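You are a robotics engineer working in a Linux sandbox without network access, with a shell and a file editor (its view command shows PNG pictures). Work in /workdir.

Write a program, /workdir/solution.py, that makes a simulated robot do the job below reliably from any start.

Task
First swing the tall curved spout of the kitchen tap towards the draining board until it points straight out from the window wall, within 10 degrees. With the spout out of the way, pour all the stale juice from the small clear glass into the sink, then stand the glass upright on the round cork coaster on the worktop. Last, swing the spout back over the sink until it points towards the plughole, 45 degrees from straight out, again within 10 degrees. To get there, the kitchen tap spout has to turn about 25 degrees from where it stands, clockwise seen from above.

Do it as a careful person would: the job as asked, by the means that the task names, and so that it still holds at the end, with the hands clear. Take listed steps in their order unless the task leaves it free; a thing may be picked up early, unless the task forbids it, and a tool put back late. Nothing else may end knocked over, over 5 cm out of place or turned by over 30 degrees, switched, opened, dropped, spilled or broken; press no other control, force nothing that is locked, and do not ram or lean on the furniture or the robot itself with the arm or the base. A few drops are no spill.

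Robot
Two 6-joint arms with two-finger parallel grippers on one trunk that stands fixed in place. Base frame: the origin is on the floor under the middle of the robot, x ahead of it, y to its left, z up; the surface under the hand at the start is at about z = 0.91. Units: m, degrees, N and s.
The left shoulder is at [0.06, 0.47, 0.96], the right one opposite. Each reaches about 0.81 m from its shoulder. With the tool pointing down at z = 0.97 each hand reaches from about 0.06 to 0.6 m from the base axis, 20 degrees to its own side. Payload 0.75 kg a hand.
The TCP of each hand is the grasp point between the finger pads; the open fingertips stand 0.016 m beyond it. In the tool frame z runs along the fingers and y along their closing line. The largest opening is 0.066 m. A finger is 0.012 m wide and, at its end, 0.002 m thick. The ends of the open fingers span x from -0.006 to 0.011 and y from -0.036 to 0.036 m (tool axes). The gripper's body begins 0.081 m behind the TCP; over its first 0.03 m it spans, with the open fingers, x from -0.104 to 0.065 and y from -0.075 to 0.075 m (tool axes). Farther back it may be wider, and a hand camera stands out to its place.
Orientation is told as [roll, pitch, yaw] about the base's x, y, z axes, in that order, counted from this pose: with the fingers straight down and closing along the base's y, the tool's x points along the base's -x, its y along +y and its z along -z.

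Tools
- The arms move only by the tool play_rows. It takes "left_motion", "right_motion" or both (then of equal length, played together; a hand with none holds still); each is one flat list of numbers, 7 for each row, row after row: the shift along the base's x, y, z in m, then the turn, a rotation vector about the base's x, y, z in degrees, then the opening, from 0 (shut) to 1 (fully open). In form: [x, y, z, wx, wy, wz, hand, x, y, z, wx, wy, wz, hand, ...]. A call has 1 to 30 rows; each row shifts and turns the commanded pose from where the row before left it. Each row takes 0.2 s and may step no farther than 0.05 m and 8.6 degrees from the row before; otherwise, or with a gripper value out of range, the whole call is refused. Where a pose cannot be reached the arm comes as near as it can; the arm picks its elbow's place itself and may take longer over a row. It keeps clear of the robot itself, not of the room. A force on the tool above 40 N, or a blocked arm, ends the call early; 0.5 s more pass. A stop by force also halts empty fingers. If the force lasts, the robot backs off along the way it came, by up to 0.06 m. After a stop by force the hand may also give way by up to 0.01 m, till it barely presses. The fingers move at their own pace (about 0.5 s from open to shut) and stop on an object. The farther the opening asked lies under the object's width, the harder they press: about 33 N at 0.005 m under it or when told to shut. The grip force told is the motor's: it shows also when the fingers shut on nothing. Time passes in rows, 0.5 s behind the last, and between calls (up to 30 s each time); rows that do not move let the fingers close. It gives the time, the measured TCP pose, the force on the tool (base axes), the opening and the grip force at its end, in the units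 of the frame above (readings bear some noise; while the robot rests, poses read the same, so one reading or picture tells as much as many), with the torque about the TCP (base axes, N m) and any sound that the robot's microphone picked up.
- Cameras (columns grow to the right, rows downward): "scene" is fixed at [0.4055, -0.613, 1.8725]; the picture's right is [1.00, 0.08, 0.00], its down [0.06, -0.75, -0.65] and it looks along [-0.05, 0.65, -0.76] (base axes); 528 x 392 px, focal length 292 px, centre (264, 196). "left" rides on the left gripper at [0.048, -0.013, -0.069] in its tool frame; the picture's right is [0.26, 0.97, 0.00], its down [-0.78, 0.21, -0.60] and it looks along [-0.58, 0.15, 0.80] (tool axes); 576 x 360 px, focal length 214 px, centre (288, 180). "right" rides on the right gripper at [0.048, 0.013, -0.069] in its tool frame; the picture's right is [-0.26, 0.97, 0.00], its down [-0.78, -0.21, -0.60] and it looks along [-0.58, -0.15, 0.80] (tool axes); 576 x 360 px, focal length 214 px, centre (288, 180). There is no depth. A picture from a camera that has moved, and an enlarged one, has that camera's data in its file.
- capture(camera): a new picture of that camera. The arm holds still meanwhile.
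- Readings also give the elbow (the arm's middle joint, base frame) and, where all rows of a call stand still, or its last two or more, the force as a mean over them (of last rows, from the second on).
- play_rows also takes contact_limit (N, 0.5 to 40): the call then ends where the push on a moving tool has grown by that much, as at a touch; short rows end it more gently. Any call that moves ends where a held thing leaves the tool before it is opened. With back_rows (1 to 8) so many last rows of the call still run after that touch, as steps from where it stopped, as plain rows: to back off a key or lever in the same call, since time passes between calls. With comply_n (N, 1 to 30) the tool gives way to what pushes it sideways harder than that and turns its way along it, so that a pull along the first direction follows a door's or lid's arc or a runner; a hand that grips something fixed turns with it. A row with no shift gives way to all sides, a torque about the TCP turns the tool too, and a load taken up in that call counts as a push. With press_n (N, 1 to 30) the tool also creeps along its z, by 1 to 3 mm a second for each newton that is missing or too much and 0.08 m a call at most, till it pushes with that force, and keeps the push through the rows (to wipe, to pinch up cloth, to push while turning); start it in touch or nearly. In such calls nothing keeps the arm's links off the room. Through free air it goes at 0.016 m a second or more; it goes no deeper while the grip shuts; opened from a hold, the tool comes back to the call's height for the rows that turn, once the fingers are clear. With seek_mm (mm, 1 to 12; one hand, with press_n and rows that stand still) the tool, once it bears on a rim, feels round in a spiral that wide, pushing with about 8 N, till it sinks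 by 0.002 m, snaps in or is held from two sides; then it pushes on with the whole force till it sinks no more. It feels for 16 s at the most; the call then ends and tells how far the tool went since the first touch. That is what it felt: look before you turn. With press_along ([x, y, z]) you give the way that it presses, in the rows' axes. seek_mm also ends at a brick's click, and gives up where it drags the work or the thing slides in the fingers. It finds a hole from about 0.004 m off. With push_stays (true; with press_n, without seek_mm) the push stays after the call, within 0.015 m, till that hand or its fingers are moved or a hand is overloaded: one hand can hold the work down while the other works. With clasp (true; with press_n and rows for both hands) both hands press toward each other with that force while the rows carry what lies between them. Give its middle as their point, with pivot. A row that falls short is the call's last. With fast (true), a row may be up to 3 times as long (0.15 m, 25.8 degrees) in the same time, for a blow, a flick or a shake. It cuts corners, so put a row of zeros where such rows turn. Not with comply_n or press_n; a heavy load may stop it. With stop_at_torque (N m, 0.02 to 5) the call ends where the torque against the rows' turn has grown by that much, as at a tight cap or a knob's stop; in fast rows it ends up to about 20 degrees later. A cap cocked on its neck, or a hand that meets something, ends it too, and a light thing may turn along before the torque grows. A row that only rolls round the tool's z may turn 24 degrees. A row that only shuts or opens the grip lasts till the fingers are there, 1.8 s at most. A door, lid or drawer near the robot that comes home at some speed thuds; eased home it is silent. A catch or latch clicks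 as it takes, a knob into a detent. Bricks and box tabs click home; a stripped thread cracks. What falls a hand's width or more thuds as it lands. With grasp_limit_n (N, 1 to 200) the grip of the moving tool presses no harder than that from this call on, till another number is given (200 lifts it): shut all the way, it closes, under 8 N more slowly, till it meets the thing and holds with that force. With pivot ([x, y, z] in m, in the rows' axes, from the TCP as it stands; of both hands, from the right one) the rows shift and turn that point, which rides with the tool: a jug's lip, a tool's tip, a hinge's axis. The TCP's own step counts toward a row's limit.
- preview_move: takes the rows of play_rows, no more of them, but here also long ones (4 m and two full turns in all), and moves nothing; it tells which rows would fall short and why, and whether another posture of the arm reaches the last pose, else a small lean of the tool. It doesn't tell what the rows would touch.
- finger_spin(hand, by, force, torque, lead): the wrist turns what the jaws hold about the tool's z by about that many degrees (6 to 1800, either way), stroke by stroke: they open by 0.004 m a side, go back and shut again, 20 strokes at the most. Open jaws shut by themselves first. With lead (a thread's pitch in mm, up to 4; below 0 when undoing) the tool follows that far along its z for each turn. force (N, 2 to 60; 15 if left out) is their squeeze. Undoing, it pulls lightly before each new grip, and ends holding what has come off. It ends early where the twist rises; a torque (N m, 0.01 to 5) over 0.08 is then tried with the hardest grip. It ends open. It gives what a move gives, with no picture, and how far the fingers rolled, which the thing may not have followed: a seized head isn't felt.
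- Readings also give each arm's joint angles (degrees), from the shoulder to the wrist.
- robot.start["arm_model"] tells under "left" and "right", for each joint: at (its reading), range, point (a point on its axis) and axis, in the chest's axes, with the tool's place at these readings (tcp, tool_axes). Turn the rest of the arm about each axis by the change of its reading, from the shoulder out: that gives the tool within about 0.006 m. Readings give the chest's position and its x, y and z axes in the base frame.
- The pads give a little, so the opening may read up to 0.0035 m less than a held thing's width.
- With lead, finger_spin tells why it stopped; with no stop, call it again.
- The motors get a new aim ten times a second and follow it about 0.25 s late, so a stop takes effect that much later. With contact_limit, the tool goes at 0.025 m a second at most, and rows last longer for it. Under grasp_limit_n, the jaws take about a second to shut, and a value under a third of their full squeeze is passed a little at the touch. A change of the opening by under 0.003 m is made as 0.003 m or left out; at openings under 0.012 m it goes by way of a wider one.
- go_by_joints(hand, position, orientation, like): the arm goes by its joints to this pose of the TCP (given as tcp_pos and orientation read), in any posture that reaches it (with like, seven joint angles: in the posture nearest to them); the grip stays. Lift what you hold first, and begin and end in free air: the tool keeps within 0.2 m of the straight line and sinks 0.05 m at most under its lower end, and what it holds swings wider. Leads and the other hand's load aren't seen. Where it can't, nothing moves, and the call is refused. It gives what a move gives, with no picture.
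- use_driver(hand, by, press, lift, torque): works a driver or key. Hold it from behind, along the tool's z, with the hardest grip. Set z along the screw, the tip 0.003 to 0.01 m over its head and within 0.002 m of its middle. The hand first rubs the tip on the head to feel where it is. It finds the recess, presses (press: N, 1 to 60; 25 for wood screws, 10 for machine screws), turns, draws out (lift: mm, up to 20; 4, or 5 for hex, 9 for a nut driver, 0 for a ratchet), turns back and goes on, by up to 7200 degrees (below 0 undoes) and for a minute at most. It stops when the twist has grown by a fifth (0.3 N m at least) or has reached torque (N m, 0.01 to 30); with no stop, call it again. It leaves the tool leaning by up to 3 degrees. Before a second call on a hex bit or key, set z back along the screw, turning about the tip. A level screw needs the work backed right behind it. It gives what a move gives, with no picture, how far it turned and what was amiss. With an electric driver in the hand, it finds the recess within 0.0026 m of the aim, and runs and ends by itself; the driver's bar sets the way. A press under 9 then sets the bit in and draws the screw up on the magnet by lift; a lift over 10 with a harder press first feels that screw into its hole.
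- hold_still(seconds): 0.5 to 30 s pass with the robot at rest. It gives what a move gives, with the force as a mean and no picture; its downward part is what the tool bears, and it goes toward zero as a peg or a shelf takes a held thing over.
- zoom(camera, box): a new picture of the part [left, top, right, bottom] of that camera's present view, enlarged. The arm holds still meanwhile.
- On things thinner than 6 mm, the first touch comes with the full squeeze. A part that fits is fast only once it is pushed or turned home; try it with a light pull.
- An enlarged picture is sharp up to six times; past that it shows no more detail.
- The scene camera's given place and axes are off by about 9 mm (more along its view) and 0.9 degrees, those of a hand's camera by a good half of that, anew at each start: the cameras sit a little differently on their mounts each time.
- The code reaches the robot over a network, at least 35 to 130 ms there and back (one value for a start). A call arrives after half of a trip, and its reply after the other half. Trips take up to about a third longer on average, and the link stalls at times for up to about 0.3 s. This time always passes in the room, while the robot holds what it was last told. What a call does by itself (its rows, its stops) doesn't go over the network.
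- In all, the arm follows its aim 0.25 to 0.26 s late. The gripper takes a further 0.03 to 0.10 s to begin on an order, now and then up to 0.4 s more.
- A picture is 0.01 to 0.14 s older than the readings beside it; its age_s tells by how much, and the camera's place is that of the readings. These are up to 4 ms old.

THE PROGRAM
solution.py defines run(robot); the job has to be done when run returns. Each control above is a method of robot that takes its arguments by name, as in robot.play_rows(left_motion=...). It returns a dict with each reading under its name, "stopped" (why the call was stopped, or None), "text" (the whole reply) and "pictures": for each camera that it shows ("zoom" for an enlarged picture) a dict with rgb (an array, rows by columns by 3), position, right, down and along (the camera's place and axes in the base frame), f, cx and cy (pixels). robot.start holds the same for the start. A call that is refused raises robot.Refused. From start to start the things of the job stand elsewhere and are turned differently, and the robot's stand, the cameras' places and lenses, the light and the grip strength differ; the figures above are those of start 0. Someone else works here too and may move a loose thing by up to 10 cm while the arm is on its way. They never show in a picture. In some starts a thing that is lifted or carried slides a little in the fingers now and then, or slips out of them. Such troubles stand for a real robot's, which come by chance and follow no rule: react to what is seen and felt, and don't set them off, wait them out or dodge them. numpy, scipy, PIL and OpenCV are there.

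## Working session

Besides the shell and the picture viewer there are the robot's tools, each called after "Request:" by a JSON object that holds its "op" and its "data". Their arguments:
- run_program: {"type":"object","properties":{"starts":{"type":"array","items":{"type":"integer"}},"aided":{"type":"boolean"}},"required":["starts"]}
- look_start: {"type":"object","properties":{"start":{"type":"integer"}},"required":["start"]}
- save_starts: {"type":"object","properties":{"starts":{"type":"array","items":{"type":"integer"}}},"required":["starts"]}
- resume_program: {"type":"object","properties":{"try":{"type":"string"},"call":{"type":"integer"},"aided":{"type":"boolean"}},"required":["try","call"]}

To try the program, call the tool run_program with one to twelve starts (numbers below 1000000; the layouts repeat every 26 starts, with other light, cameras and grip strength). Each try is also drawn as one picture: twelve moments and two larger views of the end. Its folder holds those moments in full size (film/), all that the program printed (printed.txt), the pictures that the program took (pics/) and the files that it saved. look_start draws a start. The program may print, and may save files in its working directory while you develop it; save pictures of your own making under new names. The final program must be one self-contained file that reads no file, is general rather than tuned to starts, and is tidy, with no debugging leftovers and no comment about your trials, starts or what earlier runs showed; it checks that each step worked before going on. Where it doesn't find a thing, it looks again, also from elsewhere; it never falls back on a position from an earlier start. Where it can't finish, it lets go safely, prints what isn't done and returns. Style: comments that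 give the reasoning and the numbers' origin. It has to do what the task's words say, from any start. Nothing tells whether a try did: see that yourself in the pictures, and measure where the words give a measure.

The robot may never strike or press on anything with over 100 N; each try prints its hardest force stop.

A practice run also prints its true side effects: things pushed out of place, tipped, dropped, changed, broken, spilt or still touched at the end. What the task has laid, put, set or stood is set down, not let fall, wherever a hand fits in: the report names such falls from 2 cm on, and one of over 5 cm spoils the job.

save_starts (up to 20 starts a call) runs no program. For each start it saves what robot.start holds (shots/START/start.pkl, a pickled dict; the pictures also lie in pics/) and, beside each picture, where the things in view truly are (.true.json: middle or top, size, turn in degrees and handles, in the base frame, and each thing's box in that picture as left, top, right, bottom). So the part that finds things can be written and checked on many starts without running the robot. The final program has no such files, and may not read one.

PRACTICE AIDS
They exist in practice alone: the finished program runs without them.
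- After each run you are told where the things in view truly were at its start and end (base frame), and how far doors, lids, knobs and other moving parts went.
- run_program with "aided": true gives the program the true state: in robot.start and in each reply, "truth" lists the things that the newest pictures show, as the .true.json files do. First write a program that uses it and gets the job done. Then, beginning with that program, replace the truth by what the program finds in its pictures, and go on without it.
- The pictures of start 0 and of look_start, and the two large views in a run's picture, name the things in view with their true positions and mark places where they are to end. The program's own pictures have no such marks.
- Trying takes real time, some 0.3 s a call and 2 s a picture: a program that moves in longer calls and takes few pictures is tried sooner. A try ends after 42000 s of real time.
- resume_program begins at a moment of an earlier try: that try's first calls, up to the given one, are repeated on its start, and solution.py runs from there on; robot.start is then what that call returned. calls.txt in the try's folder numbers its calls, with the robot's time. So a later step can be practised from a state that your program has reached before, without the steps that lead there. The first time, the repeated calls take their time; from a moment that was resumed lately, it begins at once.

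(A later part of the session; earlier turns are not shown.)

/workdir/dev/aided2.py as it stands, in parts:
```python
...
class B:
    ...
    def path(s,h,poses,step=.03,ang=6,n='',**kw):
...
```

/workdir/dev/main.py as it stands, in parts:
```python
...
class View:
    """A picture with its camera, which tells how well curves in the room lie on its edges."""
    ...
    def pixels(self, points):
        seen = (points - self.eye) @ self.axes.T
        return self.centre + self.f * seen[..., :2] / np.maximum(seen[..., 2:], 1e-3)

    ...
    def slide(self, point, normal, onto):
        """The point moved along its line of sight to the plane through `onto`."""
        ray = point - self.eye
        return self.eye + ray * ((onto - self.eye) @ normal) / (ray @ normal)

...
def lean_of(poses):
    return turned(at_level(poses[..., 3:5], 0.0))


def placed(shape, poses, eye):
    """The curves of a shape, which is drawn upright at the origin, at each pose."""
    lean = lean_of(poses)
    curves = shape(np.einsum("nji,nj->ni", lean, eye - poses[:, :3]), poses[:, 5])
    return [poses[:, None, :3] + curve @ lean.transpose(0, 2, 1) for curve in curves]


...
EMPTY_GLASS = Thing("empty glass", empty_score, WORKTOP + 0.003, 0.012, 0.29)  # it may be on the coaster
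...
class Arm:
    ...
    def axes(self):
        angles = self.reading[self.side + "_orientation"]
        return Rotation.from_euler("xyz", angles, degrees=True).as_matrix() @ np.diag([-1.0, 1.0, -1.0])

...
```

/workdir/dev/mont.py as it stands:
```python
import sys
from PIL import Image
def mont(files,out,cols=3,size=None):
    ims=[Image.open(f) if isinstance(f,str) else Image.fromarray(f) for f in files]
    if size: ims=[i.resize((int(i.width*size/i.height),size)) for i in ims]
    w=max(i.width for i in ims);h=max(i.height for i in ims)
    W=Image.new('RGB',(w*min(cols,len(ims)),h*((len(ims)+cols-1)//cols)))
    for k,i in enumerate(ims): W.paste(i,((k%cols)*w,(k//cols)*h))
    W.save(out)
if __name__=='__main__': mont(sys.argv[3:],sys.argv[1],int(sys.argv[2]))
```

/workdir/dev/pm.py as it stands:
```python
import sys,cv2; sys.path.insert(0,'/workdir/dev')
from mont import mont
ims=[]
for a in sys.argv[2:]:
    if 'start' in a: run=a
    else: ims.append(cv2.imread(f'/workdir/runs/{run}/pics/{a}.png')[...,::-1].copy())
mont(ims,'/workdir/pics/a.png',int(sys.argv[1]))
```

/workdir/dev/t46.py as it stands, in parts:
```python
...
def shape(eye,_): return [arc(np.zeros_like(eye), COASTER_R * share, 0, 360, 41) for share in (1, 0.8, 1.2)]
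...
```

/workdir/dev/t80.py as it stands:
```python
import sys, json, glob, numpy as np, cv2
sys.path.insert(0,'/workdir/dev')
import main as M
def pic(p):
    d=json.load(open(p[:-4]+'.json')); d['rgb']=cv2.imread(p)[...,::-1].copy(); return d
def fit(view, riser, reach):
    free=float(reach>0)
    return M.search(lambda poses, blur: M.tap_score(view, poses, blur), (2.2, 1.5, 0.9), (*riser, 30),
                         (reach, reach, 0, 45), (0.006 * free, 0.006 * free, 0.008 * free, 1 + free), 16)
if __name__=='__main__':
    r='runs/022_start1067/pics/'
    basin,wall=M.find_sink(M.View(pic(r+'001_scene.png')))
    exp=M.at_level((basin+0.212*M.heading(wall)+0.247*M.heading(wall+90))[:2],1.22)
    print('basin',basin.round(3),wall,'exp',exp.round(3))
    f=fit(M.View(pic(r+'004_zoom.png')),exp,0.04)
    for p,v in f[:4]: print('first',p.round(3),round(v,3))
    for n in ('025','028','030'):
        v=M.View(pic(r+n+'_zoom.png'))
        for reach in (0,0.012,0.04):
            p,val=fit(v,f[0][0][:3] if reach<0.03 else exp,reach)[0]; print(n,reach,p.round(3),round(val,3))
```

Request:
{"op": "run_program", "data": {"starts": [1067,2001,2044,2048,2059,2063,2092,2103,2123,2125,2134,2136], "aided": false}}

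```text
start 1067: the program ran to its end; ended at 138 s after 95 calls; force stops 0; side effects: none; picture: runs/030_start1067/film.png
truly, at the start (base frame, m): kitchen tap spout middle [0.696, 0.309, 1.279], turned to 25.0 degrees (shut 0.0, open 60.0); small glass middle [0.32, -0.176, 0.948], turned 51.0 degrees; kitchen sink top [0.56, 0.098, 0.748], turned -90.0 degrees; coaster middle [0.368, -0.433, 0.913], turned -86.0 degrees; cutlery top drawer middle [0.476, -0.458, 0.779], slid to 0.0 (shut 0.0, open 0.42); dish cloth middle [0.667, 0.489, 0.932], its own corners [[0.576, 0.519, 0.918], [0.657, 0.452, 0.918], [0.791, 0.464, 0.918], [0.705, 0.522, 0.957]], 28% lying open
truly, at the end (base frame, m): kitchen tap spout middle [0.711, 0.287, 1.279], turned to 43.3 degrees (shut 0.0, open 60.0); small glass middle [0.381, -0.437, 0.954], turned 9.0 degrees; kitchen sink top [0.56, 0.098, 0.748], turned -90.0 degrees; coaster middle [0.368, -0.433, 0.913], turned -85.0 degrees; cutlery top drawer middle [0.476, -0.458, 0.779], slid to 0.0 (shut 0.0, open 0.42)
truly, parts that move: kitchen tap spout turns from 0 (shut) to 60 (open) degrees: 25 at the start, 3.1 to 43.3 on the way, 43.3 at the end; cutlery top drawer slides from 0 (shut) to 420 (open) mm: 0 at the start, 0 to 0 on the way, 0 at the end; kitchen tap lever turns from 0 (shut) to 40 (open) degrees: 0 at the start, 0 to 0 on the way, 0 at the end
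Done: the juice is poured out, the glass is on the coaster and the spout is back over the sink.

start 2001: the program ran to its end; ended at 143 s after 102 calls; force stops 0; side effects: none; picture: runs/030_start2001/film.png
truly, at the start (base frame, m): kitchen tap spout middle [0.696, 0.309, 1.279], turned to 25.0 degrees (shut 0.0, open 60.0); small glass middle [0.322, -0.223, 0.948], turned -63.0 degrees; kitchen sink top [0.56, 0.098, 0.748], turned -90.0 degrees; coaster middle [0.356, -0.395, 0.913], turned -115.0 degrees; cutlery top drawer middle [0.476, -0.458, 0.779], slid to 0.0 (shut 0.0, open 0.42); dish cloth middle [0.667, 0.489, 0.932], its own corners [[0.576, 0.519, 0.918], [0.657, 0.452, 0.918], [0.791, 0.464, 0.918], [0.705, 0.522, 0.957]], 28% lying open
truly, at the end (base frame, m): kitchen tap spout middle [0.713, 0.285, 1.279], turned to 45.7 degrees (shut 0.0, open 60.0); small glass middle [0.342, -0.399, 0.954], turned -93.0 degrees; kitchen sink top [0.56, 0.098, 0.748], turned -90.0 degrees; coaster middle [0.356, -0.395, 0.913], turned -115.0 degrees; cutlery top drawer middle [0.476, -0.458, 0.779], slid to 0.0 (shut 0.0, open 0.42)
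truly, parts that move: kitchen tap spout turns from 0 (shut) to 60 (open) degrees: 25 at the start, 5.5 to 45.7 on the way, 45.7 at the end; cutlery top drawer slides from 0 (shut) to 420 (open) mm: 0 at the start, 0 to 0 on the way, 0 at the end; kitchen tap lever turns from 0 (shut) to 40 (open) degrees: 0 at the start, 0 to 0 on the way, 0 at the end
Done: the juice is poured out, the glass is on the coaster and the spout is back over the sink.

start 2044: the program ran to its end; ended at 144 s after 115 calls; force stops 0; side effects: none; picture: runs/030_start2044/film.png
truly, at the start (base frame, m): kitchen tap spout middle [0.696, 0.309, 1.279], turned to 25.0 degrees (shut 0.0, open 60.0); small glass middle [0.286, -0.01, 0.948], turned 128.0 degrees; kitchen sink top [0.56, 0.098, 0.748], turned -90.0 degrees; coaster middle [0.485, -0.211, 0.913], turned -80.0 degrees; cutlery top drawer middle [0.476, -0.458, 0.779], slid to 0.0 (shut 0.0, open 0.42); dish cloth middle [0.667, 0.489, 0.932], its own corners [[0.576, 0.519, 0.918], [0.657, 0.452, 0.918], [0.791, 0.464, 0.918], [0.705, 0.522, 0.957]], 28% lying open
truly, at the end (base frame, m): kitchen tap spout middle [0.714, 0.284, 1.279], turned to 46.2 degrees (shut 0.0, open 60.0); small glass middle [0.474, -0.216, 0.954], turned 96.0 degrees; kitchen sink top [0.56, 0.098, 0.748], turned -90.0 degrees; coaster middle [0.485, -0.211, 0.913], turned -80.0 degrees; cutlery top drawer middle [0.476, -0.458, 0.779], slid to 0.0 (shut 0.0, open 0.42)
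truly, parts that move: kitchen tap spout turns from 0 (shut) to 60 (open) degrees: 25 at the start, 4.3 to 46.2 on the way, 46.2 at the end; cutlery top drawer slides from 0 (shut) to 420 (open) mm: 0 at the start, 0 to 0 on the way, 0 at the end; kitchen tap lever turns from 0 (shut) to 40 (open) degrees: 0 at the start, 0 to 0 on the way, 0 at the end; sink cupboard door turns from 0 (shut) to 98 (open) degrees: 0 at the start, 0 to 0 on the way, 0 at the end
Done: the juice is poured out, the glass is on the coaster and the spout is back over the sink.

start 2048: the program ran to its end; ended at 270 s after 205 calls; force stops 0; side effects: none; picture: runs/030_start2048/film.png
truly, at the start (base frame, m): kitchen tap spout middle [0.696, 0.309, 1.279], turned to 25.0 degrees (shut 0.0, open 60.0); small glass middle [0.313, -0.245, 0.948], turned -83.0 degrees; kitchen sink top [0.56, 0.098, 0.748], turned -90.0 degrees; coaster middle [0.434, -0.31, 0.913], turned 130.0 degrees; cutlery top drawer middle [0.476, -0.458, 0.779], slid to 0.0 (shut 0.0, open 0.42); dish cloth middle [0.667, 0.489, 0.932], its own corners [[0.576, 0.519, 0.918], [0.657, 0.452, 0.918], [0.791, 0.464, 0.918], [0.705, 0.522, 0.957]], 28% lying open
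truly, at the end (base frame, m): kitchen tap spout middle [0.71, 0.289, 1.279], turned to 42.1 degrees (shut 0.0, open 60.0); small glass middle [0.429, -0.313, 0.954], turned -78.0 degrees; kitchen sink top [0.56, 0.098, 0.748], turned -90.0 degrees; coaster middle [0.434, -0.31, 0.913], turned 130.0 degrees; cutlery top drawer middle [0.476, -0.458, 0.779], slid to 0.0 (shut 0.0, open 0.42); dish cloth middle [0.667, 0.489, 0.932], its own corners [[0.576, 0.519, 0.918], [0.657, 0.452, 0.918], [0.791, 0.464, 0.918], [0.705, 0.522, 0.957]], 28% lying open
truly, parts that move: kitchen tap spout turns from 0 (shut) to 60 (open) degrees: 25 at the start, 3.6 to 42.1 on the way, 42.1 at the end; cutlery top drawer slides from 0 (shut) to 420 (open) mm: 0 at the start, 0 to 0 on the way, 0 at the end; kitchen tap lever turns from 0 (shut) to 40 (open) degrees: 0 at the start, 0 to 0 on the way, 0 at the end
Done: the juice is poured out, the glass is on the coaster and the spout is back over the sink.

start 2059: the program ran to its end; ended at 144 s after 103 calls; force stops 0; side effects: none; picture: runs/030_start2059/film.png
truly, at the start (base frame, m): kitchen tap spout middle [0.696, 0.309, 1.279], turned to 25.0 degrees (shut 0.0, open 60.0); small glass middle [0.295, -0.153, 0.948], turned -19.0 degrees; kitchen sink top [0.56, 0.098, 0.748], turned -90.0 degrees; coaster middle [0.414, -0.381, 0.913], turned 52.0 degrees; cutlery top drawer middle [0.476, -0.458, 0.779], slid to 0.0 (shut 0.0, open 0.42); dish cloth middle [0.667, 0.489, 0.932], its own corners [[0.576, 0.519, 0.918], [0.657, 0.452, 0.918], [0.791, 0.464, 0.918], [0.705, 0.522, 0.957]], 28% lying open
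truly, at the end (base frame, m): kitchen tap spout middle [0.711, 0.287, 1.279], turned to 43.3 degrees (shut 0.0, open 60.0); small glass middle [0.415, -0.384, 0.954], turned -58.0 degrees; kitchen sink top [0.56, 0.098, 0.748], turned -90.0 degrees; coaster middle [0.414, -0.381, 0.913], turned 52.0 degrees; cutlery top drawer middle [0.476, -0.458, 0.779], slid to 0.0 (shut 0.0, open 0.42)
truly, parts that move: kitchen tap spout turns from 0 (shut) to 60 (open) degrees: 25 at the start, 3.6 to 43.3 on the way, 43.3 at the end; cutlery top drawer slides from 0 (shut) to 420 (open) mm: 0 at the start, 0 to 0 on the way, 0 at the end; kitchen tap lever turns from 0 (shut) to 40 (open) degrees: 0 at the start, 0 to 0 on the way, 0 at the end
Done: the juice is poured out, the glass is on the coaster and the spout is back over the sink.

start 2063: the program ran to its end; ended at 157 s after 108 calls; force stops 0; side effects: none; picture: runs/030_start2063/film.png
truly, at the start (base frame, m): kitchen tap spout middle [0.696, 0.309, 1.279], turned to 25.0 degrees (shut 0.0, open 60.0); small glass middle [0.312, -0.188, 0.948], turned 24.0 degrees; kitchen sink top [0.56, 0.098, 0.748], turned -90.0 degrees; coaster middle [0.411, -0.315, 0.913], turned 97.0 degrees; cutlery top drawer middle [0.476, -0.458, 0.779], slid to 0.0 (shut 0.0, open 0.42); dish cloth middle [0.667, 0.489, 0.932], its own corners [[0.576, 0.519, 0.918], [0.657, 0.452, 0.918], [0.791, 0.464, 0.918], [0.705, 0.522, 0.957]], 28% lying open
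truly, at the end (base frame, m): kitchen tap spout middle [0.714, 0.284, 1.279], turned to 46.4 degrees (shut 0.0, open 60.0); small glass middle [0.405, -0.315, 0.954], turned 1.0 degrees; kitchen sink top [0.56, 0.098, 0.748], turned -90.0 degrees; coaster middle [0.411, -0.315, 0.913], turned 97.0 degrees; cutlery top drawer middle [0.476, -0.458, 0.779], slid to 0.0 (shut 0.0, open 0.42); dish cloth middle [0.667, 0.489, 0.932], its own corners [[0.576, 0.519, 0.918], [0.657, 0.452, 0.918], [0.791, 0.464, 0.918], [0.705, 0.522, 0.957]], 28% lying open
truly, parts that move: kitchen tap spout turns from 0 (shut) to 60 (open) degrees: 25 at the start, 4.3 to 46.4 on the way, 46.4 at the end; cutlery top drawer slides from 0 (shut) to 420 (open) mm: 0 at the start, 0 to 0 on the way, 0 at the end; kitchen tap lever turns from 0 (shut) to 40 (open) degrees: 0 at the start, 0 to 0 on the way, 0 at the end; cutlery second drawer slides from 0 (shut) to 420 (open) mm: 0 at the start, 0 to 0 on the way, 0 at the end
Done: the juice is poured out, the glass is on the coaster and the spout is back over the sink.

start 2092: the program ran to its end; ended at 138 s after 97 calls; force stops 0; side effects: none; picture: runs/030_start2092/film.png
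truly, at the start (base frame, m): kitchen tap spout middle [0.696, 0.309, 1.279], turned to 25.0 degrees (shut 0.0, open 60.0); small glass middle [0.304, -0.086, 0.948], turned 158.0 degrees; kitchen sink top [0.56, 0.098, 0.748], turned -90.0 degrees; coaster middle [0.473, -0.238, 0.913], turned 147.0 degrees; cutlery top drawer middle [0.476, -0.458, 0.779], slid to 0.0 (shut 0.0, open 0.42); dish cloth middle [0.667, 0.489, 0.932], its own corners [[0.576, 0.519, 0.918], [0.657, 0.452, 0.918], [0.791, 0.464, 0.918], [0.705, 0.522, 0.957]], 28% lying open
truly, at the end (base frame, m): kitchen tap spout middle [0.712, 0.286, 1.279], turned to 44.5 degrees (shut 0.0, open 60.0); small glass middle [0.459, -0.244, 0.954], turned 130.0 degrees; kitchen sink top [0.56, 0.098, 0.748], turned -90.0 degrees; coaster middle [0.473, -0.238, 0.913], turned 147.0 degrees; cutlery top drawer middle [0.476, -0.458, 0.779], slid to 0.0 (shut 0.0, open 0.42); dish cloth middle [0.667, 0.489, 0.932], its own corners [[0.576, 0.519, 0.918], [0.657, 0.452, 0.918], [0.791, 0.464, 0.918], [0.705, 0.522, 0.957]], 28% lying open
truly, parts that move: kitchen tap spout turns from 0 (shut) to 60 (open) degrees: 25 at the start, 1.4 to 44.5 on the way, 44.5 at the end; cutlery top drawer slides from 0 (shut) to 420 (open) mm: 0 at the start, 0 to 0 on the way, 0 at the end; kitchen tap lever turns from 0 (shut) to 40 (open) degrees: 0 at the start, 0 to 0 on the way, 0 at the end; cutlery second drawer slides from 0 (shut) to 420 (open) mm: 0 at the start, 0 to 0 on the way, 0 at the end
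Done: the juice is poured out, the glass is on the coaster and the spout is back over the sink.

start 2103: the program ran to its end; ended at 138 s after 96 calls; force stops 0; side effects: none; picture: runs/030_start2103/film.png
truly, at the start (base frame, m): kitchen tap spout middle [0.696, 0.309, 1.279], turned to 25.0 degrees (shut 0.0, open 60.0); small glass middle [0.315, -0.218, 0.948], turned -125.0 degrees; kitchen sink top [0.56, 0.098, 0.748], turned -90.0 degrees; coaster middle [0.414, -0.237, 0.913], turned -18.0 degrees; cutlery top drawer middle [0.476, -0.458, 0.779], slid to 0.0 (shut 0.0, open 0.42); dish cloth middle [0.667, 0.489, 0.932], its own corners [[0.576, 0.519, 0.918], [0.657, 0.452, 0.918], [0.791, 0.464, 0.918], [0.705, 0.522, 0.957]], 28% lying open
truly, at the end (base frame, m): kitchen tap spout middle [0.708, 0.291, 1.279], turned to 40.3 degrees (shut 0.0, open 60.0); small glass middle [0.414, -0.239, 0.954], turned -132.0 degrees; kitchen sink top [0.56, 0.098, 0.748], turned -90.0 degrees; coaster middle [0.414, -0.237, 0.913], turned -18.0 degrees; cutlery top drawer middle [0.476, -0.458, 0.779], slid to 0.0 (shut 0.0, open 0.42); dish cloth middle [0.667, 0.489, 0.932], its own corners [[0.576, 0.519, 0.918], [0.657, 0.452, 0.918], [0.791, 0.464, 0.918], [0.705, 0.522, 0.957]], 28% lying open
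truly, parts that move: kitchen tap spout turns from 0 (shut) to 60 (open) degrees: 25 at the start, -2.5 to 40.3 on the way, 40.3 at the end; cutlery top drawer slides from 0 (shut) to 420 (open) mm: 0 at the start, 0 to 0 on the way, 0 at the end; kitchen tap lever turns from 0 (shut) to 40 (open) degrees: 0 at the start, 0 to 0 on the way, 0 at the end; cutlery second drawer slides from 0 (shut) to 420 (open) mm: 0 at the start, 0 to 0 on the way, 0 at the end
Done: the juice is poured out, the glass is on the coaster and the spout is back over the sink.

start 2123: the program ran to its end; ended at 133 s after 96 calls; force stops 0; side effects: none; picture: runs/030_start2123/film.png
truly, at the start (base frame, m): kitchen tap spout middle [0.696, 0.309, 1.279], turned to 25.0 degrees (shut 0.0, open 60.0); small glass middle [0.29, -0.104, 0.948], turned -84.0 degrees; kitchen sink top [0.56, 0.098, 0.748], turned -90.0 degrees; coaster middle [0.432, -0.285, 0.913], turned 148.0 degrees; cutlery top drawer middle [0.476, -0.458, 0.779], slid to 0.0 (shut 0.0, open 0.42); dish cloth middle [0.667, 0.489, 0.932], its own corners [[0.576, 0.519, 0.918], [0.657, 0.452, 0.918], [0.791, 0.464, 0.918], [0.705, 0.522, 0.957]], 28% lying open
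truly, at the end (base frame, m): kitchen tap spout middle [0.712, 0.286, 1.279], turned to 44.3 degrees (shut 0.0, open 60.0); small glass middle [0.435, -0.286, 0.954], turned -116.0 degrees; kitchen sink top [0.56, 0.098, 0.748], turned -90.0 degrees; coaster middle [0.432, -0.285, 0.913], turned 148.0 degrees; cutlery top drawer middle [0.476, -0.458, 0.779], slid to 0.0 (shut 0.0, open 0.42); dish cloth middle [0.667, 0.489, 0.932], its own corners [[0.576, 0.519, 0.918], [0.657, 0.452, 0.918], [0.791, 0.464, 0.918], [0.705, 0.522, 0.957]], 28% lying open
truly, parts that move: kitchen tap spout turns from 0 (shut) to 60 (open) degrees: 25 at the start, 3.6 to 44.3 on the way, 44.3 at the end; cutlery top drawer slides from 0 (shut) to 420 (open) mm: 0 at the start, 0 to 0 on the way, 0 at the end; kitchen tap lever turns from 0 (shut) to 40 (open) degrees: 0 at the start, 0 to 0 on the way, 0 at the end; cutlery second drawer slides from 0 (shut) to 420 (open) mm: 0 at the start, 0 to 0 on the way, 0 at the end
Done: the juice is poured out, the glass is on the coaster and the spout is back over the sink.

start 2125: the program ran to its end; ended at 140 s after 97 calls; force stops 0; side effects: none; picture: runs/030_start2125/film.png
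truly, at the start (base frame, m): kitchen tap spout middle [0.696, 0.309, 1.279], turned to 25.0 degrees (shut 0.0, open 60.0); small glass middle [0.38, -0.194, 0.948], turned 117.0 degrees; kitchen sink top [0.56, 0.098, 0.748], turned -90.0 degrees; coaster middle [0.386, -0.371, 0.913], turned 10.0 degrees; cutlery top drawer middle [0.476, -0.458, 0.779], slid to 0.0 (shut 0.0, open 0.42); dish cloth middle [0.667, 0.489, 0.932], its own corners [[0.576, 0.519, 0.918], [0.657, 0.452, 0.918], [0.791, 0.464, 0.918], [0.705, 0.522, 0.957]], 28% lying open
truly, at the end (base frame, m): kitchen tap spout middle [0.712, 0.286, 1.279], turned to 44.5 degrees (shut 0.0, open 60.0); small glass middle [0.384, -0.368, 0.954], turned 89.0 degrees; kitchen sink top [0.56, 0.098, 0.748], turned -90.0 degrees; coaster middle [0.386, -0.371, 0.913], turned 10.0 degrees; cutlery top drawer middle [0.476, -0.458, 0.779], slid to 0.0 (shut 0.0, open 0.42)
truly, parts that move: kitchen tap spout turns from 0 (shut) to 60 (open) degrees: 25 at the start, 3.8 to 44.5 on the way, 44.5 at the end; cutlery top drawer slides from 0 (shut) to 420 (open) mm: 0 at the start, 0 to 0 on the way, 0 at the end; kitchen tap lever turns from 0 (shut) to 40 (open) degrees: 0 at the start, 0 to 0 on the way, 0 at the end
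Done: the juice is poured out, the glass is on the coaster and the spout is back over the sink.

start 2134: the program ran to its end; ended at 143 s after 100 calls; force stops 0; side effects: none; picture: runs/030_start2134/film.png
truly, at the start (base frame, m): kitchen tap spout middle [0.696, 0.309, 1.279], turned to 25.0 degrees (shut 0.0, open 60.0); small glass middle [0.314, -0.067, 0.948], turned -162.0 degrees; kitchen sink top [0.56, 0.098, 0.748], turned -90.0 degrees; coaster middle [0.365, -0.334, 0.913], turned 59.0 degrees; cutlery top drawer middle [0.476, -0.458, 0.779], slid to 0.0 (shut 0.0, open 0.42); dish cloth middle [0.667, 0.489, 0.932], its own corners [[0.576, 0.519, 0.918], [0.657, 0.452, 0.918], [0.791, 0.464, 0.918], [0.705, 0.522, 0.957]], 28% lying open
truly, at the end (base frame, m): kitchen tap spout middle [0.71, 0.288, 1.279], turned to 42.3 degrees (shut 0.0, open 60.0); small glass middle [0.364, -0.334, 0.954], turned 168.0 degrees; kitchen sink top [0.56, 0.098, 0.748], turned -90.0 degrees; coaster middle [0.365, -0.334, 0.913], turned 59.0 degrees; cutlery top drawer middle [0.476, -0.458, 0.779], slid to 0.0 (shut 0.0, open 0.42); dish cloth middle [0.667, 0.489, 0.932], its own corners [[0.576, 0.519, 0.918], [0.657, 0.452, 0.918], [0.791, 0.464, 0.918], [0.705, 0.522, 0.957]], 28% lying open
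truly, parts that move: kitchen tap spout turns from 0 (shut) to 60 (open) degrees: 25 at the start, 1.3 to 42.3 on the way, 42.3 at the end; cutlery top drawer slides from 0 (shut) to 420 (open) mm: 0 at the start, 0 to 0 on the way, 0 at the end; kitchen tap lever turns from 0 (shut) to 40 (open) degrees: 0 at the start, 0 to 0 on the way, 0 at the end; cutlery second drawer slides from 0 (shut) to 420 (open) mm: 0 at the start, 0 to 0 on the way, 0 at the end
Done: the juice is poured out, the glass is on the coaster and the spout is back over the sink.

start 2136: the program ran to its end; ended at 149 s after 105 calls; force stops 0; side effects: none; picture: runs/030_start2136/film.png
truly, at the start (base frame, m): kitchen tap spout middle [0.696, 0.309, 1.279], turned to 25.0 degrees (shut 0.0, open 60.0); small glass middle [0.313, -0.084, 0.948], turned 140.0 degrees; kitchen sink top [0.56, 0.098, 0.748], turned -90.0 degrees; coaster middle [0.363, -0.43, 0.913], turned -115.0 degrees; cutlery top drawer middle [0.476, -0.458, 0.779], slid to 0.0 (shut 0.0, open 0.42); dish cloth middle [0.667, 0.489, 0.932], its own corners [[0.576, 0.519, 0.918], [0.657, 0.452, 0.918], [0.791, 0.464, 0.918], [0.705, 0.522, 0.957]], 28% lying open
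truly, at the end (base frame, m): kitchen tap spout middle [0.712, 0.286, 1.279], turned to 44.4 degrees (shut 0.0, open 60.0); small glass middle [0.364, -0.437, 0.954], turned 88.0 degrees; kitchen sink top [0.56, 0.098, 0.748], turned -90.0 degrees; coaster middle [0.363, -0.43, 0.913], turned -115.0 degrees; cutlery top drawer middle [0.476, -0.458, 0.779], slid to 0.0 (shut 0.0, open 0.42); dish cloth middle [0.667, 0.489, 0.932], its own corners [[0.576, 0.519, 0.918], [0.657, 0.452, 0.918], [0.791, 0.464, 0.918], [0.705, 0.522, 0.957]], 28% lying open
truly, parts that move: kitchen tap spout turns from 0 (shut) to 60 (open) degrees: 25 at the start, 2.6 to 44.4 on the way, 44.4 at the end; cutlery top drawer slides from 0 (shut) to 420 (open) mm: 0 at the start, 0 to 0 on the way, 0 at the end; kitchen tap lever turns from 0 (shut) to 40 (open) degrees: 0 at the start, 0 to 0 on the way, 0 at the end
Done: the juice is poured out, the glass is on the coaster and the spout is back over the sink.
```

```bash
cd /workdir && ls runs/030_start2048/pics | grep png | sed 's/.png//' | tr '\n' ' '; echo; cat runs/030_start2048/printed.txt; echo; sed -n 1,30p runs/030_start2103/calls.txt | tr '\n' ';'; ls runs/030_start2103/pics | grep png | sed 's/.png//' | tr '\n' ' '
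```

```text
000_left 000_right 000_scene 001_scene 002_scene 003_zoom 004_zoom 007_left 009_left 012_left 014_left 026_zoom 027_scene 028_zoom 029_zoom 030_zoom 031_right 032_zoom 033_zoom 036_scene 037_zoom 039_right 041_right 045_right 048_right 051_right 071_right 080_right 107_right 109_right 113_right 116_right 119_right 133_right 157_right 160_right 163_right 166_right 168_right 172_right 175_right 177_right 179_right 182_right 185_right 197_right 216_zoom 219_zoom 221_left 223_left 225_left 227_left 238_zoom 
Done: the juice is poured out, the glass is on the coaster and the spout is back over the sink.

1 0.1 s capture;2 0.5 s capture;3 0.8 s zoom;4 1.2 s zoom;5 5.8 s play_rows;6 5.9 s capture;7 8.2 s play_rows;8 9.0 s play_rows;9 9.0 s capture;10 11.3 s play_rows;11 11.4 s capture;12 13.8 s play_rows;13 13.8 s capture;14 15.9 s play_rows;15 17.7 s play_rows;16 20.7 s play_rows;17 23.6 s play_rows;18 24.6 s play_rows;19 26.4 s play_rows;20 28.5 s play_rows;21 31.7 s play_rows;22 31.8 s zoom;23 32.0 s capture;24 32.2 s zoom;25 35.4 s play_rows;26 35.5 s capture;27 37.7 s play_rows;28 37.8 s capture;29 39.3 s play_rows;30 40.1 s play_rows;000_left 000_right 000_scene 001_scene 002_scene 003_zoom 004_zoom 007_left 010_left 013_left 015_left 027_zoom 028_scene 029_zoom 031_right 034_right 037_right 040_right 043_right 062_right 069_right 071_right 094_zoom 096_zoom 099_left 101_left 103_left 106_left 117_zoom 
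```

View /workdir/runs/030_start2048/film.png

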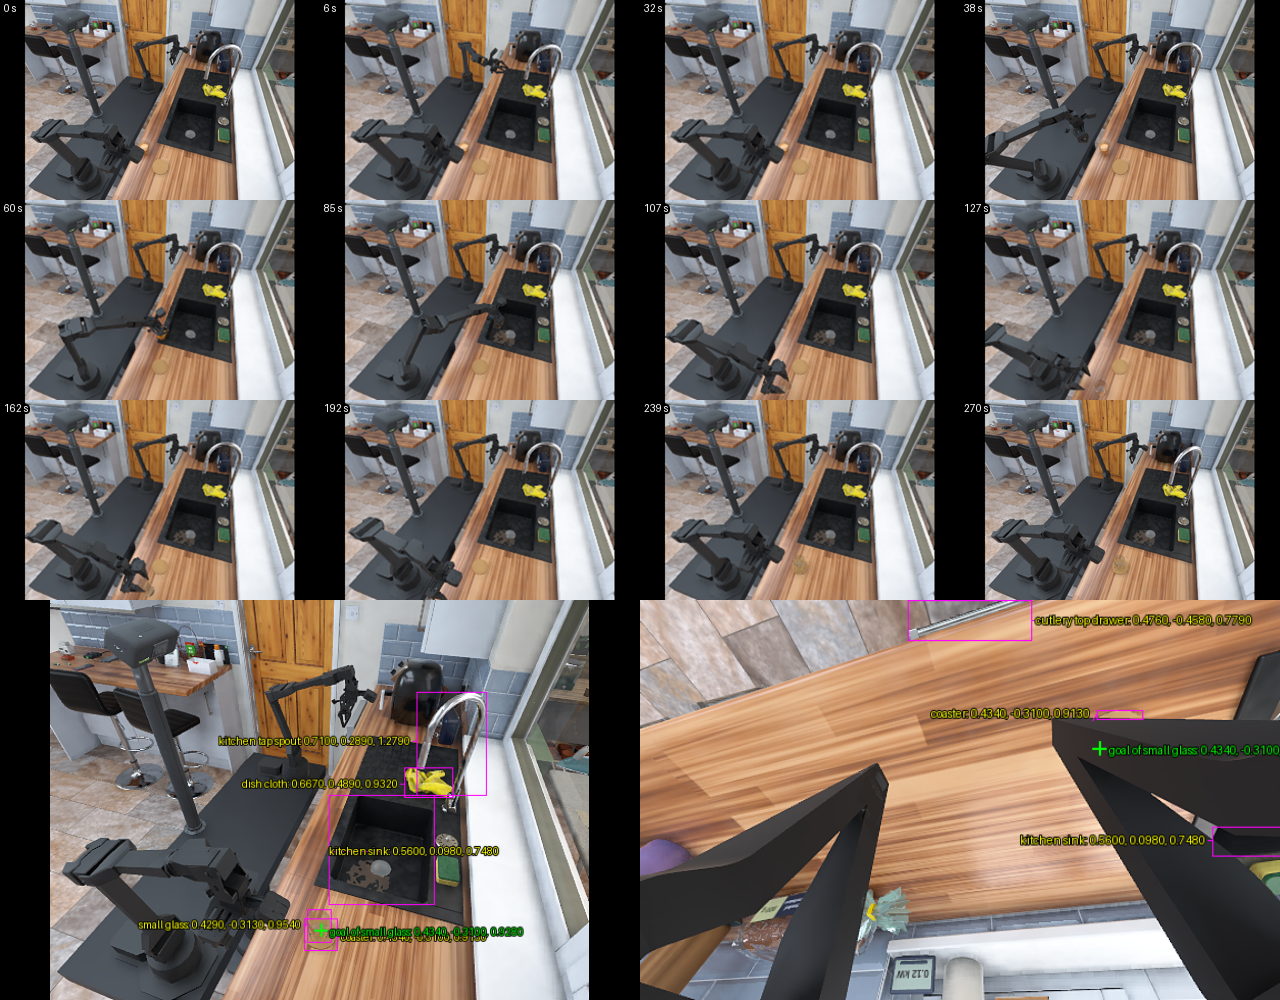

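```bash
cd /workdir && python dev/pm.py 3 030_start2048 071_right 080_right 107_right 119_right 133_right 157_right 163_right 168_right 197_right; python -c "
import cv2
im=cv2.imread('/workdir/pics/a.png'); cv2.imwrite('/workdir/pics/a.png', cv2.resize(im,(1500,int(im.shape[0]*1500/im.shape[1])),interpolation=cv2.INTER_AREA))"
```

```text
(no output)
```

View /workdir/pics/a.png

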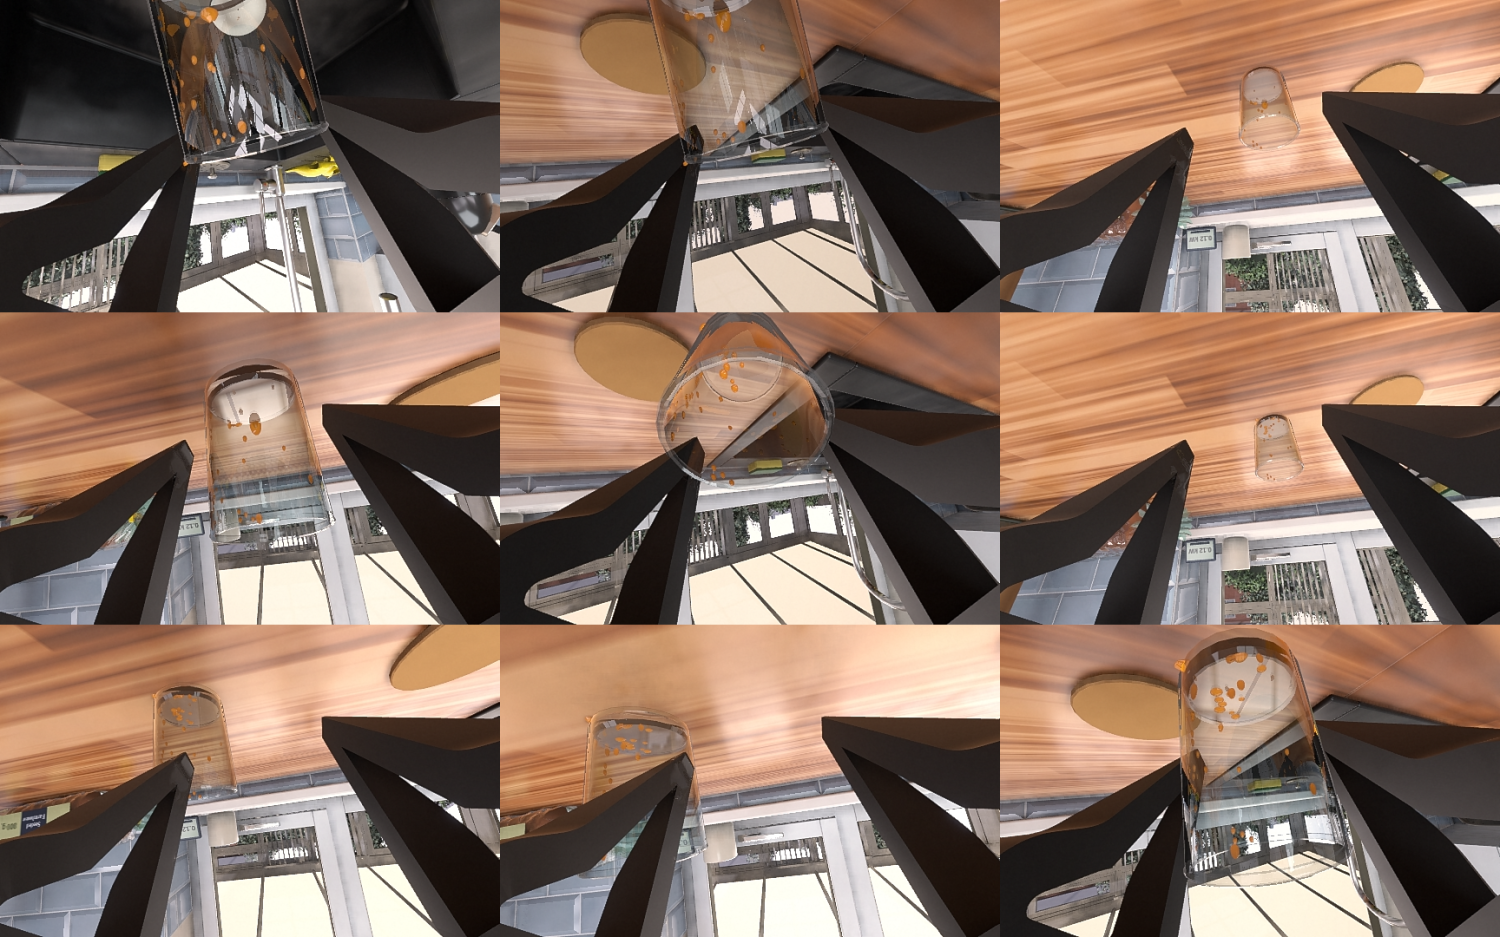

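```bash
cd /workdir && cat > dev/t86.py <<'EOF'
import sys, numpy as np, cv2
sys.path.insert(0,'/workdir/dev')
import main as M
from t80 import pic
from mont import mont
np.set_printoptions(precision=3,suppress=True)
r='runs/030_start2048/pics/'
ims=[]
foot=None
for n in ('157','160','163','166','168','172'):
    p=pic(r+n+'_right.png'); v=M.View(p); im=p['rgb'].copy()
    fits=M.EMPTY_GLASS.fits(v,np.array([0.41,-0.45,0.91]),0.08,rise=0.02,tries=6)
    print(n,'eye',v.eye,[(f[0][:3],round(f[1],2)) for f in fits[:3]])
    for k,(pose,val) in enumerate(fits[:2]):
        for c in M.placed(M.empty_shape,pose[None],v.eye):
            cv2.polylines(im,[v.pixels(c[0]).round().astype(np.int32)],False,((0,255,0),(0,0,255))[k],1)
    ims.append(im)
mont(ims,'pics/a.png',3)
EOF
python dev/t86.py | sed 's/array//g; s/np.float64//g'
```

```text
157 eye [ 0.22  -0.452  1.093] [(([ 0.434, -0.444,  0.914]), 0.47), (([ 0.434, -0.444,  0.914]), 0.47), (([ 0.434, -0.444,  0.914]), 0.47)]
160 eye [ 0.263 -0.445  1.033] [(([ 0.444, -0.51 ,  0.905]), 0.37), (([ 0.445, -0.51 ,  0.905]), 0.37), (([ 0.422, -0.502,  0.917]), 0.36)]
163 eye [ 0.302 -0.453  1.004] [(([ 0.442, -0.512,  0.907]), 0.39), (([ 0.463, -0.462,  0.927]), 0.34), (([ 0.463, -0.462,  0.927]), 0.34)]
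166 eye [ 0.342 -0.455  0.988] [(([ 0.454, -0.518,  0.911]), 0.42), (([ 0.454, -0.518,  0.911]), 0.42), (([ 0.464, -0.524,  0.905]), 0.4)]
168 eye [ 0.369 -0.456  0.969] [(([ 0.468, -0.53 ,  0.91 ]), 0.43), (([ 0.467, -0.529,  0.91 ]), 0.42), (([ 0.457, -0.525,  0.914]), 0.34)]
172 eye [ 0.256 -0.448  1.092] [(([ 0.485, -0.527,  0.902]), 0.42), (([ 0.485, -0.527,  0.902]), 0.42), (([ 0.485, -0.527,  0.902]), 0.42)]
```

View /workdir/pics/a.png

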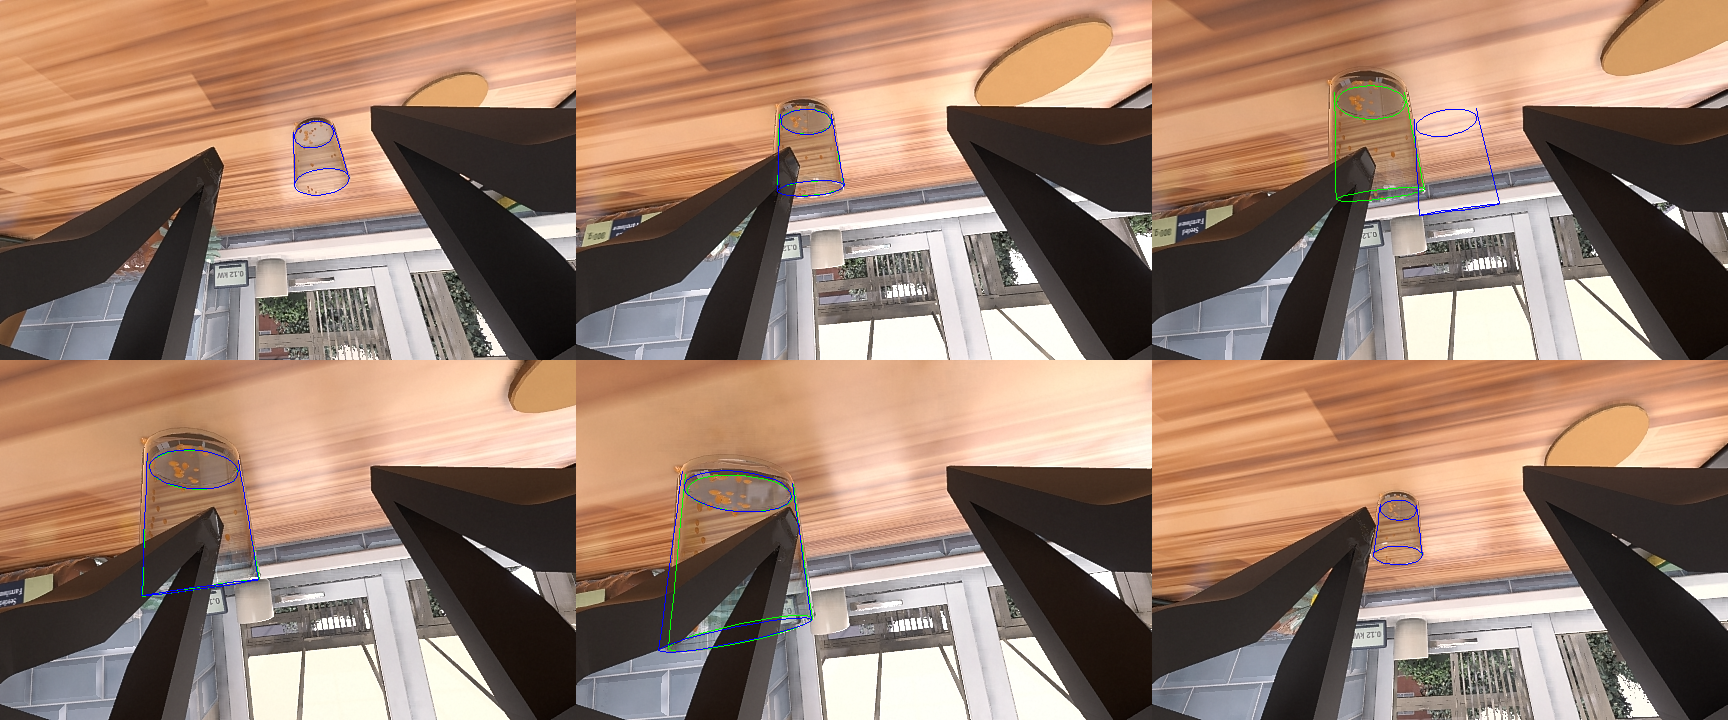

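```bash
cd /workdir && cat > dev/t87.py <<'EOF'
import sys, glob, os, json, time, numpy as np, cv2, pickle
sys.path.insert(0,'/workdir/dev')
import main as M
from t80 import pic
from multiprocessing import Pool
cv2.setNumThreads(1)
def chain(d,names,T):
    r=d+'/pics/'; out=[]
    v=M.View(pic(r+names[0]+'.png'))
    # the survey picture: search wide round where the camera points
    mid=v.slide(v.eye+v.axes[2]-0.25*v.axes[1],M.UP,np.array([0,0,0.91]))
    pose,val=T.fits(v,mid,0.14,rise=0.02)[0]
    grip=pose[:3]+M.GLASS_GRIP_H*M.UP
    for n,(b,u,t,slack) in zip(names[1:],M.APPROACH):
        v=M.View(pic(r+n+'.png')); foot=grip-M.GLASS_GRIP_H*M.UP
        p,val=T.fits(v,foot,slack,rise=slack)[0]
        t0=time.process_time(); w,wv=T.fits(v,foot,M.MOVED,rise=0.005)[0]; dt=time.process_time()-t0
        sw=w[:3]+M.GLASS_GRIP_H*M.lean_of(w)[:,2]
        out.append((d[5:],T.name[:5],n,val,wv,np.linalg.norm(sw-grip)/slack,dt))
        grip=p[:3]+M.GLASS_GRIP_H*M.lean_of(p)[:,2]
    return out
def jobs():
    J=[]
    for d in sorted(glob.glob('runs/02[12]_start*')+glob.glob('runs/030_start*')):
        names=sorted(os.path.basename(p)[:-4] for p in glob.glob(d+'/pics/*.png'))
        ns=[n for n in names if n.endswith('right')][1:]
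        if len(ns)<7: continue
        if d.endswith('2048'):
            J.append((d,[f'{n}_right' for n in ('107','109','113','116','119')],'E'))
            J.append((d,[f'{n}_right' for n in ('157','160','163','166','168')],'E'))
            J.append((d,[f'{n}_right' for n in ('175','177','179','182','185')],'E'))
            continue
        k=[int(n[:3]) for n in ns]; i=max(j for j in range(4,len(k)-1) if k[j+1]-k[j]>14 and all(k[m+1]-k[m]<7 for m in range(j-4,j))) if any(k[j+1]-k[j]>14 and all(k[m+1]-k[m]<7 for m in range(j-4,j)) for j in range(4,len(k)-1)) else None
        if i: J.append((d,ns[i-4:i+1],'F'))
    ns=sorted(os.path.basename(p)[:-4] for p in glob.glob('runs/016_start1050/pics/*right.png')); print(ns)
    return J
def one(j): return chain(j[0],j[1],M.EMPTY_GLASS if j[2]=='E' else M.FULL_GLASS)
if __name__=='__main__':
    with Pool(2) as p: R=sum(p.map(one,jobs(),1),[])
    pickle.dump(R,open('dev/t87.pkl','wb'))
    F=np.array([r[3:] for r in R if r[1]!='empty']); np.set_printoptions(precision=2,suppress=True)
    print(len(F),'full narrow',np.percentile(F[:,0],[0,5,50,100]),'time',np.percentile(F[:,3],[50,100]))
    for r in R:
        if r[1]=='empty' or (r[5]>1.5 and r[4]>r[3]-0.05): print(*r[:3],np.round(r[3:],2))
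EOF
OMP_NUM_THREADS=1 OPENBLAS_NUM_THREADS=1 timeout 570 python dev/t87.py
```

```text
['000_right', '026_right', '029_right', '032_right', '038_right', '041_right', '059_right', '069_right', '094_right', '096_right', '098_right', '100_right', '104_right', '111_right']
136 full narrow [0.42 0.45 0.5  0.58] time [0.41 0.65]
030_start2048 empty 109_right [0.52 0.52 0.37 0.43]
030_start2048 empty 113_right [0.63 0.63 0.21 0.43]
030_start2048 empty 116_right [0.56 0.56 0.23 0.41]
030_start2048 empty 119_right [0.5  0.5  0.22 0.53]
030_start2048 empty 160_right [0.31 0.38 2.69 0.45]
030_start2048 empty 163_right [0.34 0.34 0.33 0.41]
030_start2048 empty 166_right [0.31 0.29 0.62 0.4 ]
030_start2048 empty 168_right [0.24 0.43 6.69 0.49]
030_start2048 empty 177_right [0.45 0.45 0.21 0.4 ]
030_start2048 empty 179_right [0.64 0.64 0.34 0.44]
030_start2048 empty 182_right [0.52 0.51 0.26 0.4 ]
030_start2048 empty 185_right [0.47 0.47 0.3  0.48]
```

```bash
cd /workdir && cat > dev/t88.py <<'EOF'
import sys, glob, os, numpy as np
sys.path.insert(0,'/workdir/dev')
import main as M
from t87 import chain
from multiprocessing import Pool
def jobs():
    J=[]
    for d in sorted(glob.glob('runs/01[0-8]_start*')):
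        ns=sorted(os.path.basename(p)[:-4] for p in glob.glob(d+'/pics/*right.png'))[1:]
        k=[int(n[:3]) for n in ns]
        ends=[j for j in range(4,len(k)-1) if all(k[m+1]-k[m]<7 for m in range(j-4,j)) and k[j+1]-k[j]>=6]
        ends=[j for j in ends if j+1 not in ends]
        for j in ends[1:]: J.append((d,ns[j-4:j+1]))
    return J
def one(j):
    f=chain(*j,M.FULL_GLASS); e=chain(*j,M.EMPTY_GLASS)
    return j[0][5:],j[1][0][:3],'full',[round(r[3],2) for r in f],'empty',[round(r[3],2) for r in e]
if __name__=='__main__':
    with Pool(2) as p:
        for o in p.map(one,jobs(),1): print(*o)
EOF
OMP_NUM_THREADS=1 OPENBLAS_NUM_THREADS=1 timeout 570 python dev/t88.py
```

```text
012_start13 109 full [0.11, 0.06, 0.05, 0.06] empty [0.66, 0.65, 0.57, 0.62]
012_start13 155 full [0.06, 0.02, 0.02, 0.04] empty [0.72, 0.7, 0.62, 0.64]
012_start24 057 full [0.51, 0.51, 0.5, 0.46] empty [0.38, 0.4, 0.35, 0.33]
014_start18 094 full [0.15, 0.14, 0.12, 0.15] empty [0.63, 0.58, 0.55, 0.59]
014_start18 145 full [0.15, 0.14, 0.12, 0.14] empty [0.67, 0.6, 0.56, 0.58]
014_start18 192 full [0.15, 0.13, 0.12, 0.14] empty [0.69, 0.61, 0.56, 0.61]
014_start46 055 full [0.52, 0.53, 0.51, 0.49] empty [0.48, 0.53, 0.49, 0.48]
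015_start52 094 full [0.05, 0.08, 0.08, 0.08] empty [0.57, 0.69, 0.64, 0.61]
016_start1043 049 full [0.48, 0.51, 0.49, 0.5] empty [0.42, 0.39, 0.37, 0.33]
016_start1050 094 full [0.15, 0.04, 0.06, 0.08] empty [0.55, 0.62, 0.53, 0.63]
017_start1050 094 full [0.1, 0.05, 0.06, 0.08] empty [0.53, 0.63, 0.55, 0.62]
```

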